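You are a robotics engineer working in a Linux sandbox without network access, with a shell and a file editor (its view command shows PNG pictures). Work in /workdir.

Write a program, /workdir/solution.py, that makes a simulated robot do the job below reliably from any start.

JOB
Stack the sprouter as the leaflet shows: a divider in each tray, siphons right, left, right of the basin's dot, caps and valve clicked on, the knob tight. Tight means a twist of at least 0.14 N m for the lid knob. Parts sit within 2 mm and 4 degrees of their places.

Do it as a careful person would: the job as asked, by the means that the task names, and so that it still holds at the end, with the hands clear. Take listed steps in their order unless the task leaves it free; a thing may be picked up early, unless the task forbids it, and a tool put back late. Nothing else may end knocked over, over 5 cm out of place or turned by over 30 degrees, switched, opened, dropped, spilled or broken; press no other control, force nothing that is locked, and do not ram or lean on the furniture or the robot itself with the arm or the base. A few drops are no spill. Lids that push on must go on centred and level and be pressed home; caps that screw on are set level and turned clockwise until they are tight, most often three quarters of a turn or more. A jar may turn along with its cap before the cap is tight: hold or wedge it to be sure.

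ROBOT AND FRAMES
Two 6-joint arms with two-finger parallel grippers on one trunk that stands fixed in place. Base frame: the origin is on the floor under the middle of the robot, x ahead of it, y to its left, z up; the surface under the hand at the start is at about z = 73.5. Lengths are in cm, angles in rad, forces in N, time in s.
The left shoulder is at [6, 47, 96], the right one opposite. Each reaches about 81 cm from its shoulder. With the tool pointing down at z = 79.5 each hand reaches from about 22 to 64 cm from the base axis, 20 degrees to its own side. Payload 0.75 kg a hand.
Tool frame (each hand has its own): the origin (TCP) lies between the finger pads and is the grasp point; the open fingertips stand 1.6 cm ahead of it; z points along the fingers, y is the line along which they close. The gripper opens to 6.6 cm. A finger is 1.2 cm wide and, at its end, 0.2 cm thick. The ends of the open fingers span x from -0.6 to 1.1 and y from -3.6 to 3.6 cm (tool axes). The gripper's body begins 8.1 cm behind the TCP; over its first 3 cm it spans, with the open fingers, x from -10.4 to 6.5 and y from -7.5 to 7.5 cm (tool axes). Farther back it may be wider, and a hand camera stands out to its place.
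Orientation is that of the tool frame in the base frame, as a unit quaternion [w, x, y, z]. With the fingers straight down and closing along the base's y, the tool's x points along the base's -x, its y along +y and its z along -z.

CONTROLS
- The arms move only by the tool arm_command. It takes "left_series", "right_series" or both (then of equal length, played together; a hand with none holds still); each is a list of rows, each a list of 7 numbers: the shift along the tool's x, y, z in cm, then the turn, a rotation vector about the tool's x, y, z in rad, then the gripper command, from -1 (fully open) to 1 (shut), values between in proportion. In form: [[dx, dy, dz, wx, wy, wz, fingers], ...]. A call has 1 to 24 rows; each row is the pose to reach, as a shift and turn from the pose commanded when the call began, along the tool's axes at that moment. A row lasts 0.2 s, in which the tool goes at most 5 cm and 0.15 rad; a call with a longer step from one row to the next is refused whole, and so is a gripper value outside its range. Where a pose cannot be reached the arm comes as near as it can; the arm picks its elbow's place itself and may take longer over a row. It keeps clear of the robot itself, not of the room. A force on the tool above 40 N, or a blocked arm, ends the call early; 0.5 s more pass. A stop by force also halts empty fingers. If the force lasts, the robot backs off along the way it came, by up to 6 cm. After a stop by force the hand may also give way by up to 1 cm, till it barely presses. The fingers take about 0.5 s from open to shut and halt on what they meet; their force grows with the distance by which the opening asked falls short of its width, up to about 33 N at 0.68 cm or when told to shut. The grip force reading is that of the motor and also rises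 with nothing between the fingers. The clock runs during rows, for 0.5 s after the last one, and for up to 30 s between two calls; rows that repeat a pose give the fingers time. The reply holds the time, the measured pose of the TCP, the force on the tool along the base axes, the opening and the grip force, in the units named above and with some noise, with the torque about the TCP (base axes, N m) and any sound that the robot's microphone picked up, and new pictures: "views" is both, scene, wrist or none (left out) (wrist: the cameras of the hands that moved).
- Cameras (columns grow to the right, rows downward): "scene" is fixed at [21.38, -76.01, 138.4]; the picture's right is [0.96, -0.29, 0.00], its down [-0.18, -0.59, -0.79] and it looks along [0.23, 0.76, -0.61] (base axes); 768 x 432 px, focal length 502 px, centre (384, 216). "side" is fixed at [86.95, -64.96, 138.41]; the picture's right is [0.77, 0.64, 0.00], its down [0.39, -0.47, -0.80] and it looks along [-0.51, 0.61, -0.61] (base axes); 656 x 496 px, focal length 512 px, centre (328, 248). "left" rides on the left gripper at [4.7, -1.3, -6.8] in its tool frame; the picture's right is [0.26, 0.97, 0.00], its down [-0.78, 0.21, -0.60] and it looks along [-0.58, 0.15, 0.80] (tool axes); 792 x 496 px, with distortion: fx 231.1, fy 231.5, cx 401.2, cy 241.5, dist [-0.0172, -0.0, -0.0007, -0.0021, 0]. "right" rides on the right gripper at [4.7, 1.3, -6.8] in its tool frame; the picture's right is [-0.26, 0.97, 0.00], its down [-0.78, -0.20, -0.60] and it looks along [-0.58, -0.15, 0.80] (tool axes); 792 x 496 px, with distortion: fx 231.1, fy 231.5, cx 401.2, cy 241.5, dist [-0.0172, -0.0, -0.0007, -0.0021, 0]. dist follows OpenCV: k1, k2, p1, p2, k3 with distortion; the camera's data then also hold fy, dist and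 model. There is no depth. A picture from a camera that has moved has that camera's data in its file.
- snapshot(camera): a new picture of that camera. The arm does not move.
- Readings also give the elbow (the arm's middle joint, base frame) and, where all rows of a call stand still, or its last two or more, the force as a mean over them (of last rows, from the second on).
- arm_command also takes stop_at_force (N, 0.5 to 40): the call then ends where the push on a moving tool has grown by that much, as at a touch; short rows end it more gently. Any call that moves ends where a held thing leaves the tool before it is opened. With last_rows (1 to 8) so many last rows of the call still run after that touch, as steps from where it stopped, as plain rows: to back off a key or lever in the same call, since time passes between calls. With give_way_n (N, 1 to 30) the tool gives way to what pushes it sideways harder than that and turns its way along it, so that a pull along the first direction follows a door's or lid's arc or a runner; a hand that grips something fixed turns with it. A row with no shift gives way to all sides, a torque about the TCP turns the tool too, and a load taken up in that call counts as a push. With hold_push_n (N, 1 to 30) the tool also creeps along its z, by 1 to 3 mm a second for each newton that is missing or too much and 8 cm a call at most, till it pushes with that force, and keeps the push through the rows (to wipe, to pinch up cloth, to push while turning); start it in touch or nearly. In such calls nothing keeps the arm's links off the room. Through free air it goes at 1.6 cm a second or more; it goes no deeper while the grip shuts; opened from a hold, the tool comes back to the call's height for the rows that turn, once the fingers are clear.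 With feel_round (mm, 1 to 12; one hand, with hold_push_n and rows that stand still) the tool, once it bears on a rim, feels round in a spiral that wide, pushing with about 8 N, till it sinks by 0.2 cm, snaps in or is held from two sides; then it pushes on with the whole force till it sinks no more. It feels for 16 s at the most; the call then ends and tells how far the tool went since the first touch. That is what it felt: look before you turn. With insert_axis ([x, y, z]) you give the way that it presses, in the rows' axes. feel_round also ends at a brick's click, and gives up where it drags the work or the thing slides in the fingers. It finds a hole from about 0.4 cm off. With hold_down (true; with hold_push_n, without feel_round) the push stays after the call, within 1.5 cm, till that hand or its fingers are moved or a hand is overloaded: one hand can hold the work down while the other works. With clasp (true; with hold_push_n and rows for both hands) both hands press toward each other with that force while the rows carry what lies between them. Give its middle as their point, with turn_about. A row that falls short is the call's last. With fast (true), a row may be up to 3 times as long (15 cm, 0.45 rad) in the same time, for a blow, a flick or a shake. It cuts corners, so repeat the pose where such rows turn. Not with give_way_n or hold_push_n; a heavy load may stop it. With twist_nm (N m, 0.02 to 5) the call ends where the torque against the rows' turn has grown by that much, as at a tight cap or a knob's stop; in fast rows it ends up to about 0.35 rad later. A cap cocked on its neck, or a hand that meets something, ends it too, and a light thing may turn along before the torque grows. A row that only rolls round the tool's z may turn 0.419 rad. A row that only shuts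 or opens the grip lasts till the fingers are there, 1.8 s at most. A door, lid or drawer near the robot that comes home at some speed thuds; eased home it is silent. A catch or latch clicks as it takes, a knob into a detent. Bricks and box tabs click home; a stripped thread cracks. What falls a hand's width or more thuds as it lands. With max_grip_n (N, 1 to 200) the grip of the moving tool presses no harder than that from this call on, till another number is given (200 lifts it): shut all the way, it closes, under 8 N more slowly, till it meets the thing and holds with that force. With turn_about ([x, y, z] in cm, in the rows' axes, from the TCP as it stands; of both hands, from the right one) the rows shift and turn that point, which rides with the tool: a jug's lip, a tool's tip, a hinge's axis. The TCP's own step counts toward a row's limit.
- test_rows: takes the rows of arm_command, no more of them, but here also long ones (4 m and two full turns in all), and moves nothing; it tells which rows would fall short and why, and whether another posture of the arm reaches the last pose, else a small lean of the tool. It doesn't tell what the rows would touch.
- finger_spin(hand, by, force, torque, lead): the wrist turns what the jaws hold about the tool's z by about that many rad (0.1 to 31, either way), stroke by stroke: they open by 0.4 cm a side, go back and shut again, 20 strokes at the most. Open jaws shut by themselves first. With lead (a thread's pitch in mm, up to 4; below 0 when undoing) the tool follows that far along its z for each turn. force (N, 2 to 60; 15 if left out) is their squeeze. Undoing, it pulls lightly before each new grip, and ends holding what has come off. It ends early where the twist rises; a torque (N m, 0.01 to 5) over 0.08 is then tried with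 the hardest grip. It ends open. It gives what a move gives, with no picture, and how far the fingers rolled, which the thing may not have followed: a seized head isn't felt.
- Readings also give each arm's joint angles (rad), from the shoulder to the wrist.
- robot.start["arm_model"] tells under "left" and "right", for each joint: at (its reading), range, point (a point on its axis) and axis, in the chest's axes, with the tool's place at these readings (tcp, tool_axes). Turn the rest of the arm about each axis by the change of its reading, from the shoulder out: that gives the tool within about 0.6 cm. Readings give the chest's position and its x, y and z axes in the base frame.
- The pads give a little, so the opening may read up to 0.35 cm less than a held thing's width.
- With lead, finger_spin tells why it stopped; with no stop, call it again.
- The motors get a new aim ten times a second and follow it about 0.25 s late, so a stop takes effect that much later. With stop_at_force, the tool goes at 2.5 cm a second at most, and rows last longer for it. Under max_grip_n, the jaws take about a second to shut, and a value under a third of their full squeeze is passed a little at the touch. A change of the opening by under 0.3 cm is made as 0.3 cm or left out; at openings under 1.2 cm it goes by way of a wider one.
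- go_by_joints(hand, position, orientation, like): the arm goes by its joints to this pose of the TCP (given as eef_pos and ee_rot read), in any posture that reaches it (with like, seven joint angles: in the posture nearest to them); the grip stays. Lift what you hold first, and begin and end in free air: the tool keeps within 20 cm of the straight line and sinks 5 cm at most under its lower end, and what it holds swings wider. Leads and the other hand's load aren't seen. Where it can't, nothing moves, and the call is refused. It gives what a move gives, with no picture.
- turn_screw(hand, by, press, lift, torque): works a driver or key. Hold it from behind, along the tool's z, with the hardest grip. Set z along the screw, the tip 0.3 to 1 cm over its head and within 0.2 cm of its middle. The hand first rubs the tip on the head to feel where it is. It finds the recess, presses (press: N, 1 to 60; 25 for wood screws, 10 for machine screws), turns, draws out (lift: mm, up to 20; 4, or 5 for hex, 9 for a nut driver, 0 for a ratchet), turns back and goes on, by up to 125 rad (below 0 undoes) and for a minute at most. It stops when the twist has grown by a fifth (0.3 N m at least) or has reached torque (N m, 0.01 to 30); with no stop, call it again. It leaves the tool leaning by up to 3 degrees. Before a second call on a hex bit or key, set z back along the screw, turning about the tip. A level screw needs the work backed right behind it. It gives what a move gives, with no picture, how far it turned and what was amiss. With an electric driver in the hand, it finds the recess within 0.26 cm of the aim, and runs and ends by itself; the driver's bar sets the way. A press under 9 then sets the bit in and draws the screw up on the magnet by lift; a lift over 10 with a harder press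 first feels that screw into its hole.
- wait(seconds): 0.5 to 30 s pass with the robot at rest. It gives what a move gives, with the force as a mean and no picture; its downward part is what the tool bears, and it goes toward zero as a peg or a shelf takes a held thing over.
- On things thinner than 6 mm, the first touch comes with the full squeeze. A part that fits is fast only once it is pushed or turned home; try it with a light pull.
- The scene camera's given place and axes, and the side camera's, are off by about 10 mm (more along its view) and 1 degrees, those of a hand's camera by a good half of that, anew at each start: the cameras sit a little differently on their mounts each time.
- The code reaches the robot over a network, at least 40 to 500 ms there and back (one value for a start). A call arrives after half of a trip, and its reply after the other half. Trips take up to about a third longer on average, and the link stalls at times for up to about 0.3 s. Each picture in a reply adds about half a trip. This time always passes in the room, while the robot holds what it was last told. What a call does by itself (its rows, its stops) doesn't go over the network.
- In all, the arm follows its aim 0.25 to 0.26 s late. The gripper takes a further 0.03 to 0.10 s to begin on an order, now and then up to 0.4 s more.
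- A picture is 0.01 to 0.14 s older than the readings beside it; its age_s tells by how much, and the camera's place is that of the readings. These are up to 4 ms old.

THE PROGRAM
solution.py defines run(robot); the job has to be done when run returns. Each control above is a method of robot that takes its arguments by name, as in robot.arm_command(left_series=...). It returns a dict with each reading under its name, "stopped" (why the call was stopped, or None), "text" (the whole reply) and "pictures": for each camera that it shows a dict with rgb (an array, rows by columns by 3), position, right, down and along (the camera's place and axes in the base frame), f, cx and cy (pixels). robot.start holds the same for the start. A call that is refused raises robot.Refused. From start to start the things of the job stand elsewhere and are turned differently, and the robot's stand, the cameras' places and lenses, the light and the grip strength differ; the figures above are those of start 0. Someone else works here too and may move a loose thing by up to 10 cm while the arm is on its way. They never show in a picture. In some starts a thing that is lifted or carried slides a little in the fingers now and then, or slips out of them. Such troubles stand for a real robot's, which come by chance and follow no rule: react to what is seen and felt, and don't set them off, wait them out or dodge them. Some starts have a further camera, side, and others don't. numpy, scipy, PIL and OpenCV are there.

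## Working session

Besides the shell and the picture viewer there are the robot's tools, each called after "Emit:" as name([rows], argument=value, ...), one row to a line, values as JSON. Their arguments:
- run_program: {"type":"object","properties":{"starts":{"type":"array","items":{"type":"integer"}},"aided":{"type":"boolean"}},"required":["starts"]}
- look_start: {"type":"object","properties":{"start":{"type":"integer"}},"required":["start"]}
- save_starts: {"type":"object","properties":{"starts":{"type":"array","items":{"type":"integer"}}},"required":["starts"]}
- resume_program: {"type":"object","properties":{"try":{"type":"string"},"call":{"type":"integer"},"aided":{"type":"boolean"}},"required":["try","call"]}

Start 0 reads:
clock: 0.0
left_eef_pos: [32.46, 13.87, 104.4]
left_ee_rot: [-0.004, 0.002, 1.0, 0.006]
left_force: [0.5, 1.1, 0.5]
left_moment: [0.0, 0.0, 0.0]
left_grip_width: 6.6
left_grasp_force: 0.0
left_joint angles: [0.895, 0.234, 0.0, 1.319, 0.0, 1.604, 0.892]
left_elbow: [13.91, 37.11, 123.81]
right_eef_pos: [32.38, -13.95, 102.79]
right_ee_rot: [-0.005, -0.002, 1.0, -0.006]
right_force: [-0.3, 0.0, -0.1]
right_moment: [0.02, -0.04, -0.02]
right_grip_width: 6.6
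right_grasp_force: 0.1
right_joint angles: [0.897, 0.23, 0.0, 1.377, 0.002, 1.552, 0.892]
right_elbow: [13.89, -37.11, 123.79]
chest position: [-0.01, -0.0, 96.0]
chest axes: [[1.0, 0.0, 0.0], [0.0, 1.0, 0.0], [0.0, 0.0, 1.0]]
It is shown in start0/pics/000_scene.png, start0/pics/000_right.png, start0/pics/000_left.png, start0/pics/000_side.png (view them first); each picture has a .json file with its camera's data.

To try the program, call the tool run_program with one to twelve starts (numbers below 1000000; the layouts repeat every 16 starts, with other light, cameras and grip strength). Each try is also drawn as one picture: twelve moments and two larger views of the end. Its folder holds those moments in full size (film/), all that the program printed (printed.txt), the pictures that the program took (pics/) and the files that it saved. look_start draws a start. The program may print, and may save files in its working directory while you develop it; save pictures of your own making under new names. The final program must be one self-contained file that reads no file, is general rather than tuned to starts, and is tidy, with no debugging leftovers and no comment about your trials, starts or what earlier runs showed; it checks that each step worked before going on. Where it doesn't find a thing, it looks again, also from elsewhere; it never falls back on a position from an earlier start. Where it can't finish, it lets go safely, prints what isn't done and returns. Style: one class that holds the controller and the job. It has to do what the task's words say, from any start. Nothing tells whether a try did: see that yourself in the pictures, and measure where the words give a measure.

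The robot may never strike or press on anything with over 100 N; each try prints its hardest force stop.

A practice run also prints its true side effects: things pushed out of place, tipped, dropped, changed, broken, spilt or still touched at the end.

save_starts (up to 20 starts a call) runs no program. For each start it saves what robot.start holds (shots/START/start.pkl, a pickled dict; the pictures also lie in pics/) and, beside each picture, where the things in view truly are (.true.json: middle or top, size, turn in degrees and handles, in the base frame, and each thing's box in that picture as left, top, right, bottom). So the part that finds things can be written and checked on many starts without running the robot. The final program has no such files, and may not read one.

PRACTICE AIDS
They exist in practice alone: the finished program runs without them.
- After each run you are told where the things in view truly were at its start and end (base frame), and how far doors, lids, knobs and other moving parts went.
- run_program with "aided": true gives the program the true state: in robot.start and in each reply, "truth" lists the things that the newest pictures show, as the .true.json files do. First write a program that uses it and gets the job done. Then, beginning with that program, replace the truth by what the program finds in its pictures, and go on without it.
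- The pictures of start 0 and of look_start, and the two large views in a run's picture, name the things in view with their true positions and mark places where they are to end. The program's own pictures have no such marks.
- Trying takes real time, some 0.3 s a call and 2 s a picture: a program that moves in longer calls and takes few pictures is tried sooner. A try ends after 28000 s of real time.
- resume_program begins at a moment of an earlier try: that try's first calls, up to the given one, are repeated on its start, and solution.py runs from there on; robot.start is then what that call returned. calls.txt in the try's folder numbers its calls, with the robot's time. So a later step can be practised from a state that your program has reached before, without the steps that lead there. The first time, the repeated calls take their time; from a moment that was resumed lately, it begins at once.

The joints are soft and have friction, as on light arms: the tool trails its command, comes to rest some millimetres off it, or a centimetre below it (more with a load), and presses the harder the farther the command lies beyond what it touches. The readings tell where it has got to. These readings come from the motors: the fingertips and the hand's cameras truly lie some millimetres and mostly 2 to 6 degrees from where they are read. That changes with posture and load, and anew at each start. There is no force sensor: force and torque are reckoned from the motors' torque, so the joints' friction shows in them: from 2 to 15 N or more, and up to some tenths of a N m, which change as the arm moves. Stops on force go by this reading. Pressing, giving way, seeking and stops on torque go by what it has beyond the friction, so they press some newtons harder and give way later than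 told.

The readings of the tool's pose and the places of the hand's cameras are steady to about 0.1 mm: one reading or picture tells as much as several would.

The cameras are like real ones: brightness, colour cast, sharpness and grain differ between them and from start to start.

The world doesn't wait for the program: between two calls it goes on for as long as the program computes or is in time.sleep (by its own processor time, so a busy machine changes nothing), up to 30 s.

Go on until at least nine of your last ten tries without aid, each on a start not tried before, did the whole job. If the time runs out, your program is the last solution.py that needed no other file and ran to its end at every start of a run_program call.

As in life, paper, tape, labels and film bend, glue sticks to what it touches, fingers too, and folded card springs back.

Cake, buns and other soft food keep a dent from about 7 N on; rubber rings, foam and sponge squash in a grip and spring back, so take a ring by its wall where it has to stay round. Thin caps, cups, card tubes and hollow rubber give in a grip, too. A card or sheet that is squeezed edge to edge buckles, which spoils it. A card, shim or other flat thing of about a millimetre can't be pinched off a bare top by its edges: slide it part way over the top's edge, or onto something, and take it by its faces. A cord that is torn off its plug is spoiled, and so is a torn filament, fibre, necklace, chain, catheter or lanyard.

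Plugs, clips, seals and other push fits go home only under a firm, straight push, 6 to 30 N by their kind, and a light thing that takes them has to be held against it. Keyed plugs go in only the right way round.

```bash
cd /workdir; ls -laR . | head -50; nproc; free -g; python3 -c "import numpy, scipy, cv2, PIL; print(numpy.__version__, scipy.__version__, cv2.__version__, PIL.__version__)"; python3 --version
```

```text
.:
total 16
drwxr-xr-x  4 agent agent 4096 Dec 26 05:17 .
drwxr-xr-x 22 root  root  4096 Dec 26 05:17 ..
drwxr-xr-x  2 agent agent 4096 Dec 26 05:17 pics
drwxr-xr-x  3 agent agent 4096 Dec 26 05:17 start0

./pics:
total 8
drwxr-xr-x 2 agent agent 4096 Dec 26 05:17 .
drwxr-xr-x 4 agent agent 4096 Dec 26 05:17 ..

./start0:
total 12
drwxr-xr-x 3 agent agent 4096 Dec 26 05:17 .
drwxr-xr-x 4 agent agent 4096 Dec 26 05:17 ..
drwxr-xr-x 2 agent agent 4096 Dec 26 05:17 pics

./start0/pics:
total 2064
drwxr-xr-x 2 agent agent   4096 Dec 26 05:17 .
drwxr-xr-x 3 agent agent   4096 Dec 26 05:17 ..
-rw-r--r-- 1 agent agent    274 Jan  1  1970 000_left.json
-rw-r--r-- 1 agent agent 564652 Jan  1  1970 000_left.png
-rw-r--r-- 1 agent agent    274 Jan  1  1970 000_right.json
-rw-r--r-- 1 agent agent 521664 Jan  1  1970 000_right.png
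-rw-r--r-- 1 agent agent    195 Jan  1  1970 000_scene.json
-rw-r--r-- 1 agent agent 510898 Jan  1  1970 000_scene.png
-rw-r--r-- 1 agent agent    195 Jan  1  1970 000_side.json
-rw-r--r-- 1 agent agent 485235 Jan  1  1970 000_side.png
2
               total        used        free      shared  buff/cache   available
Mem:               3           0           3           0           0           3
Swap:              0           0           0
2.3.5 1.16.1 4.12.0 12.3.0
Python 3.13.15
```

View /workdir/start0/pics/000_scene.png

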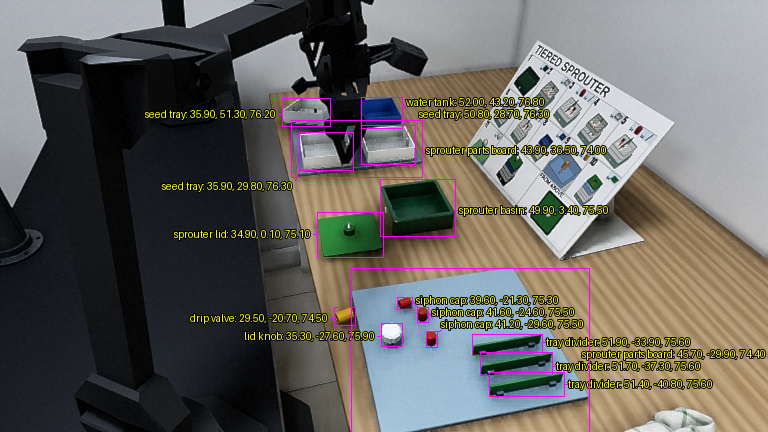

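View /workdir/start0/pics/000_right.png

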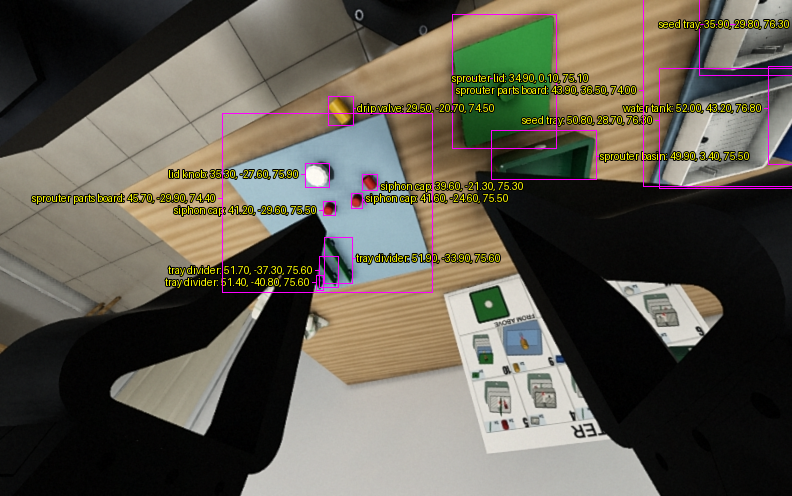

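View /workdir/start0/pics/000_left.png

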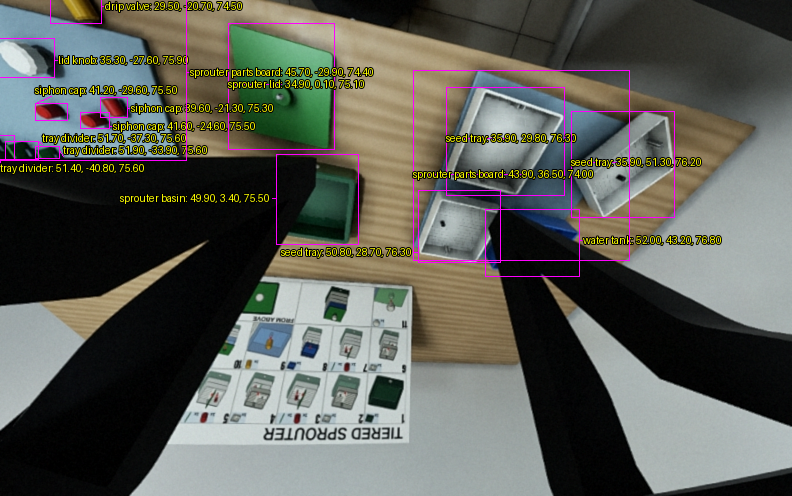

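View /workdir/start0/pics/000_side.png

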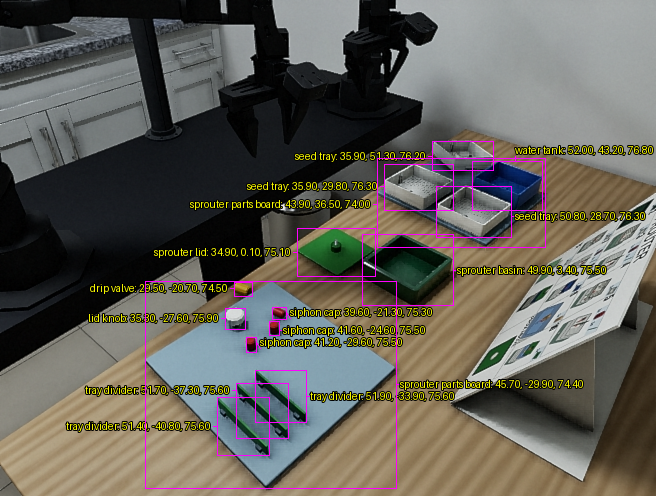

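Emit:
save_starts(starts=[0,1,2,3,4,5,6,7,8,9,10,11,12,13,14,15])

```text
shots/0: start.pkl, pics/000_scene.true.json, pics/000_right.true.json, pics/000_left.true.json, pics/000_side.true.json
shots/1: start.pkl, pics/000_scene.true.json, pics/000_right.true.json, pics/000_left.true.json, pics/000_side.true.json
shots/2: start.pkl, pics/000_scene.true.json, pics/000_right.true.json, pics/000_left.true.json, pics/000_side.true.json
shots/3: start.pkl, pics/000_scene.true.json, pics/000_right.true.json, pics/000_left.true.json, pics/000_side.true.json
shots/4: start.pkl, pics/000_scene.true.json, pics/000_right.true.json, pics/000_left.true.json, pics/000_side.true.json
shots/5: start.pkl, pics/000_scene.true.json, pics/000_right.true.json, pics/000_left.true.json, pics/000_side.true.json
shots/6: start.pkl, pics/000_scene.true.json, pics/000_right.true.json, pics/000_left.true.json, pics/000_side.true.json
shots/7: start.pkl, pics/000_scene.true.json, pics/000_right.true.json, pics/000_left.true.json, pics/000_side.true.json
shots/8: start.pkl, pics/000_scene.true.json, pics/000_right.true.json, pics/000_left.true.json, pics/000_side.true.json
shots/9: start.pkl, pics/000_scene.true.json, pics/000_right.true.json, pics/000_left.true.json, pics/000_side.true.json
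shots/10: start.pkl, pics/000_scene.true.json, pics/000_right.true.json, pics/000_left.true.json, pics/000_side.true.json
shots/11: start.pkl, pics/000_scene.true.json, pics/000_right.true.json, pics/000_left.true.json, pics/000_side.true.json
shots/12: start.pkl, pics/000_scene.true.json, pics/000_right.true.json, pics/000_left.true.json, pics/000_side.true.json
shots/13: start.pkl, pics/000_scene.true.json, pics/000_right.true.json, pics/000_left.true.json, pics/000_side.true.json
shots/14: start.pkl, pics/000_scene.true.json, pics/000_right.true.json, pics/000_left.true.json, pics/000_side.true.json
shots/15: start.pkl, pics/000_scene.true.json, pics/000_right.true.json, pics/000_left.true.json, pics/000_side.true.json
```

```bash
cd /workdir; cat start0/pics/*.json; ls -R shots | head -40
```

```text
{"position": [27.87, 12.45, 111.18], "right": [-0.2529, 0.9674, 0.0133], "down": [0.7826, 0.1964, 0.5907], "along": [0.5689, 0.1598, -0.8068], "f": 231.1, "cx": 401.2, "cy": 241.5, "fy": 231.5, "dist": [-0.0172, -0.0, -0.0007, -0.0021, 0], "model": "radial", "age_s": 0.024}{"position": [27.63, -12.65, 109.59], "right": [0.2525, 0.9675, -0.0163], "down": [0.7836, -0.1946, 0.59], "along": [0.5677, -0.1617, -0.8073], "f": 231.1, "cx": 401.2, "cy": 241.5, "fy": 231.5, "dist": [-0.0172, -0.0, -0.0007, -0.0021, 0], "model": "radial", "age_s": 0.04}{"position": [21.38, -76.01, 138.4], "right": [0.9584, -0.2854, 0.0], "down": [-0.1754, -0.5891, -0.7888], "along": [0.2251, 0.756, -0.6147], "f": 501.7, "cx": 384.0, "cy": 216.0, "age_s": 0.071}{"position": [86.95, -64.96, 138.41], "right": [0.771, 0.6369, 0.0], "down": [0.3861, -0.4673, -0.7953], "along": [-0.5065, 0.6132, -0.6062], "f": 512.3, "cx": 328.0, "cy": 248.0, "age_s": 0.051}shots:
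0
1
10
11
12
13
14
15
2
3
4
5
6
7
8
9

shots/0:
pics
start.pkl

shots/0/pics:
000_left.json
000_left.png
000_left.true.json
000_right.json
000_right.png
000_right.true.json
000_scene.json
000_scene.png
000_scene.true.json
000_side.json
000_side.png
000_side.true.json

shots/1:
pics
start.pkl
```

```bash
cd /workdir; cat shots/0/pics/000_scene.true.json; echo; python3 -c "
import pickle
d=pickle.load(open('shots/0/start.pkl','rb'))
for k,v in d.items():
    if k=='pictures':
        for c,p in v.items(): print(c,{kk:(vv if kk!='rgb' else vv.shape) for kk,vv in p.items()})
    else: print(k,':',v)
"
```

```text
{"time_s": 0.0, "things": [{"name": "sprouter basin", "centre": [49.9, 3.4, 75.5], "size": [12.6, 12.6, 4.0], "yaw": -93.0, "tilt": 0, "foot_top_z": [73.5, 77.5], "box": [380, 179, 455, 236]}, {"name": "seed tray", "centre": [35.9, 29.8, 76.3], "size": [11.6, 11.6, 3.6], "yaw": -94.0, "tilt": 0, "foot_top_z": [74.5, 78.1], "box": [299, 132, 353, 170]}, {"name": "tray divider", "centre": [51.9, -33.9, 75.6], "size": [0.3, 10.9, 2.2], "yaw": -94.0, "tilt": 0, "foot_top_z": [74.5, 76.7], "box": [472, 334, 542, 355]}, {"name": "seed tray", "centre": [35.9, 51.3, 76.2], "size": [11.6, 11.6, 3.6], "yaw": 57.0, "tilt": 8, "foot_top_z": [73.4, 79.1], "box": [282, 98, 330, 126]}, {"name": "tray divider", "centre": [51.7, -37.3, 75.6], "size": [0.3, 10.9, 2.2], "yaw": -94.0, "tilt": 0, "foot_top_z": [74.5, 76.7], "box": [480, 352, 552, 375]}, {"name": "seed tray", "centre": [50.8, 28.7, 76.3], "size": [11.6, 11.6, 3.6], "yaw": -94.0, "tilt": 0, "foot_top_z": [74.5, 78.1], "box": [361, 125, 415, 164]}, {"name": "tray divider", "centre": [51.4, -40.8, 75.6], "size": [0.3, 10.9, 2.2], "yaw": -94.0, "tilt": 0, "foot_top_z": [74.5, 76.7], "box": [489, 372, 564, 396]}, {"name": "water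 tank", "centre": [52.0, 43.2, 76.8], "size": [11.6, 11.6, 4.6], "yaw": -94.0, "tilt": 0, "foot_top_z": [74.5, 79.1], "box": [361, 97, 402, 128]}, {"name": "sprouter lid", "centre": [34.9, 0.1, 75.1], "size": [11.6, 11.6, 3.3], "yaw": 86.0, "tilt": 0, "foot_top_z": [73.5, 76.8], "box": [317, 212, 383, 257]}, {"name": "siphon cap", "centre": [39.6, -21.3, 75.3], "size": [1.6, 1.6, 2.0], "yaw": 9.0, "tilt": 90, "foot_top_z": [74.5, 76.1], "box": [397, 297, 412, 309]}, {"name": "siphon cap", "centre": [41.6, -24.6, 75.5], "size": [1.6, 1.6, 2.0], "yaw": -94.0, "tilt": 0, "foot_top_z": [74.5, 76.5], "box": [417, 307, 428, 322]}, {"name": "siphon cap", "centre": [41.2, -29.6, 75.5], "size": [1.6, 1.6, 2.0], "yaw": -94.0, "tilt": 0, "foot_top_z": [74.5, 76.5], "box": [426, 331, 437, 347]}, {"name": "drip valve", "centre": [29.5, -20.7, 74.5], "size": [2.0, 2.0, 2.8], "yaw": 15.0, "tilt": 90, "foot_top_z": [73.5, 75.5], "box": [334, 307, 355, 325]}, {"name": "lid knob", "centre": [35.3, -27.6, 75.9], "size": [3.2, 3.2, 2.8], "yaw": 51.0, "tilt": 0, "foot_top_z": [74.5, 77.3], "box": [381, 323, 402, 346]}, {"name": "sprouter parts board", "centre": [45.7, -29.9, 74.4], "size": [27.0, 30.0, 1.8], "yaw": -94.0, "tilt": 0, "foot_top_z": [73.5, 75.3], "box": [351, 268, 589, 432]}, {"name": "sprouter parts board", "centre": [43.9, 36.5, 74.0], "size": [27.0, 30.0, 1.0], "yaw": -94.0, "tilt": 0, "foot_top_z": [73.5, 74.5], "box": [291, 120, 422, 177]}]}
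stopped : None
text : clock: 0.0
left_eef_pos: [32.46, 13.87, 104.4]
left_ee_rot: [-0.004, 0.002, 1.0, 0.006]
left_force: [0.5, 1.1, 0.5]
left_moment: [0.0, 0.0, 0.0]
left_grip_width: 6.6
left_grasp_force: 0.0
left_joint angles: [0.895, 0.234, 0.0, 1.319, 0.0, 1.604, 0.892]
left_elbow: [13.91, 37.11, 123.81]
right_eef_pos: [32.38, -13.95, 102.79]
right_ee_rot: [-0.005, -0.002, 1.0, -0.006]
right_force: [-0.3, 0.0, -0.1]
right_moment: [0.02, -0.04, -0.02]
right_grip_width: 6.6
right_grasp_force: 0.1
right_joint angles: [0.897, 0.23, 0.0, 1.377, 0.002, 1.552, 0.892]
right_elbow: [13.89, -37.11, 123.79]
chest position: [-0.01, -0.0, 96.0]
chest axes: [[1.0, 0.0, 0.0], [0.0, 1.0, 0.0], [0.0, 0.0, 1.0]]
clock : 0.0
left_eef_pos : [32.46, 13.87, 104.4]
left_ee_rot : [-0.004, 0.002, 1.0, 0.006]
left_force : [0.5, 1.1, 0.5]
left_moment : [0.0, 0.0, 0.0]
left_grip_width : 6.6
left_grasp_force : 0.0
left_joint angles : [0.895, 0.234, 0.0, 1.319, 0.0, 1.604, 0.892]
left_elbow : [13.91, 37.11, 123.81]
right_eef_pos : [32.38, -13.95, 102.79]
right_ee_rot : [-0.005, -0.002, 1.0, -0.006]
right_force : [-0.3, 0.0, -0.1]
right_moment : [0.02, -0.04, -0.02]
right_grip_width : 6.6
right_grasp_force : 0.1
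right_joint angles : [0.897, 0.23, 0.0, 1.377, 0.002, 1.552, 0.892]
right_elbow : [13.89, -37.11, 123.79]
chest position : [-0.01, -0.0, 96.0]
chest axes : [[1.0, 0.0, 0.0], [0.0, 1.0, 0.0], [0.0, 0.0, 1.0]]
scene {'position': array([ 21.38, -76.01, 138.4 ]), 'right': array([ 0.9584, -0.2854,  0.    ]), 'down': array([-0.1754, -0.5891, -0.7888]), 'along': array([ 0.2251,  0.756 , -0.6147]), 'f': 501.7, 'cx': 384.0, 'cy': 216.0, 'age_s': 0.071, 'rgb': (432, 768, 3)}
right {'position': array([ 27.63, -12.65, 109.59]), 'right': array([ 0.2525,  0.9675, -0.0163]), 'down': array([ 0.7836, -0.1946,  0.59  ]), 'along': array([ 0.5677, -0.1617, -0.8073]), 'f': 231.1, 'cx': 401.2, 'cy': 241.5, 'fy': 231.5, 'dist': array([-0.0172, -0.    , -0.0007, -0.0021,  0.    ]), 'model': 'radial', 'age_s': 0.04, 'rgb': (496, 792, 3)}
left {'position': array([ 27.87,  12.45, 111.18]), 'right': array([-0.2529,  0.9674,  0.0133]), 'down': array([0.7826, 0.1964, 0.5907]), 'along': array([ 0.5689,  0.1598, -0.8068]), 'f': 231.1, 'cx': 401.2, 'cy': 241.5, 'fy': 231.5, 'dist': array([-0.0172, -0.    , -0.0007, -0.0021,  0.    ]), 'model': 'radial', 'age_s': 0.024, 'rgb': (496, 792, 3)}
side {'position': array([ 86.95, -64.96, 138.41]), 'right': array([0.771 , 0.6369, 0.    ]), 'down': array([ 0.3861, -0.4673, -0.7953]), 'along': array([-0.5065,  0.6132, -0.6062]), 'f': 512.3, 'cx': 328.0, 'cy': 248.0, 'age_s': 0.051, 'rgb': (496, 656, 3)}
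arm_model : {'left': {'at': [0.89588, 0.233, 0.0, 1.31929, 0.0007, 1.60466, 0.89239], 'range': [[-3.05433, 3.05433], [-1.81514, 1.22173], [0.0, 0.0], [0.03491, 3.10669], [-3.05433, 3.05433], [-1.8326, 2.19911], [-3.05433, 3.05433]], 'point': [[6.0, 47.0, -4.8], [6.0, 47.0, 0.0], [6.0, 47.0, 0.0], [13.95, 37.07, 27.81], [26.44, 21.45, 28.18], [32.69, 13.65, 28.36], [32.58, 13.77, 17.89]], 'axis': [[0.0, 0.0, -1.0], [0.7808, 0.6248, 0.0], [0.0, 0.0, 0.0], [0.7808, 0.6248, 0.0], [-0.6247, 0.7807, -0.0184], [0.7808, 0.6248, -0.0007], [0.0102, -0.0117, 0.9999]], 'slides': [False, False, False, False, False, False, False], 'tcp': [32.49, 13.88, 8.39], 'tool_axes': [[-1.0, 0.0027, 0.0095], [0.0028, 0.9999, 0.0116], [-0.0094, 0.0117, -0.9999]]}, 'right': {'at': [0.89692, 0.23021, 0.0, 1.37689, 0.0014, 1.55212, 0.89204], 'range': [[-3.05433, 3.05433], [-1.81514, 1.22173], [0.0, 0.0], [0.03491, 3.10669], [-3.05433, 3.05433], [-1.8326, 2.19911], [-3.05433, 3.05433]], 'point': [[6.0, -47.0, -4.8], [6.0, -47.0, 0.0], [6.0, -47.0, 0.0], [13.89, -37.12, 27.85], [26.36, -21.5, 27.12], [32.6, -13.69, 26.76], [32.47, -13.83, 16.28]], 'axis': [[0.0, 0.0, 1.0], [-0.7814, 0.624, 0.0], [0.0, 0.0, 0.0], [-0.7814, 0.624, 0.0], [0.6236, 0.7809, -0.0364], [-0.7814, 0.624, 0.0013], [-0.0121, -0.013, -0.9998]], 'slides': [False, False, False, False, False, False, False], 'tcp': [32.36, -13.95, 6.79], 'tool_axes': [[-0.9999, -0.004, 0.0113], [-0.0041, 0.9999, -0.013], [-0.0113, -0.013, -0.9999]]}}
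```

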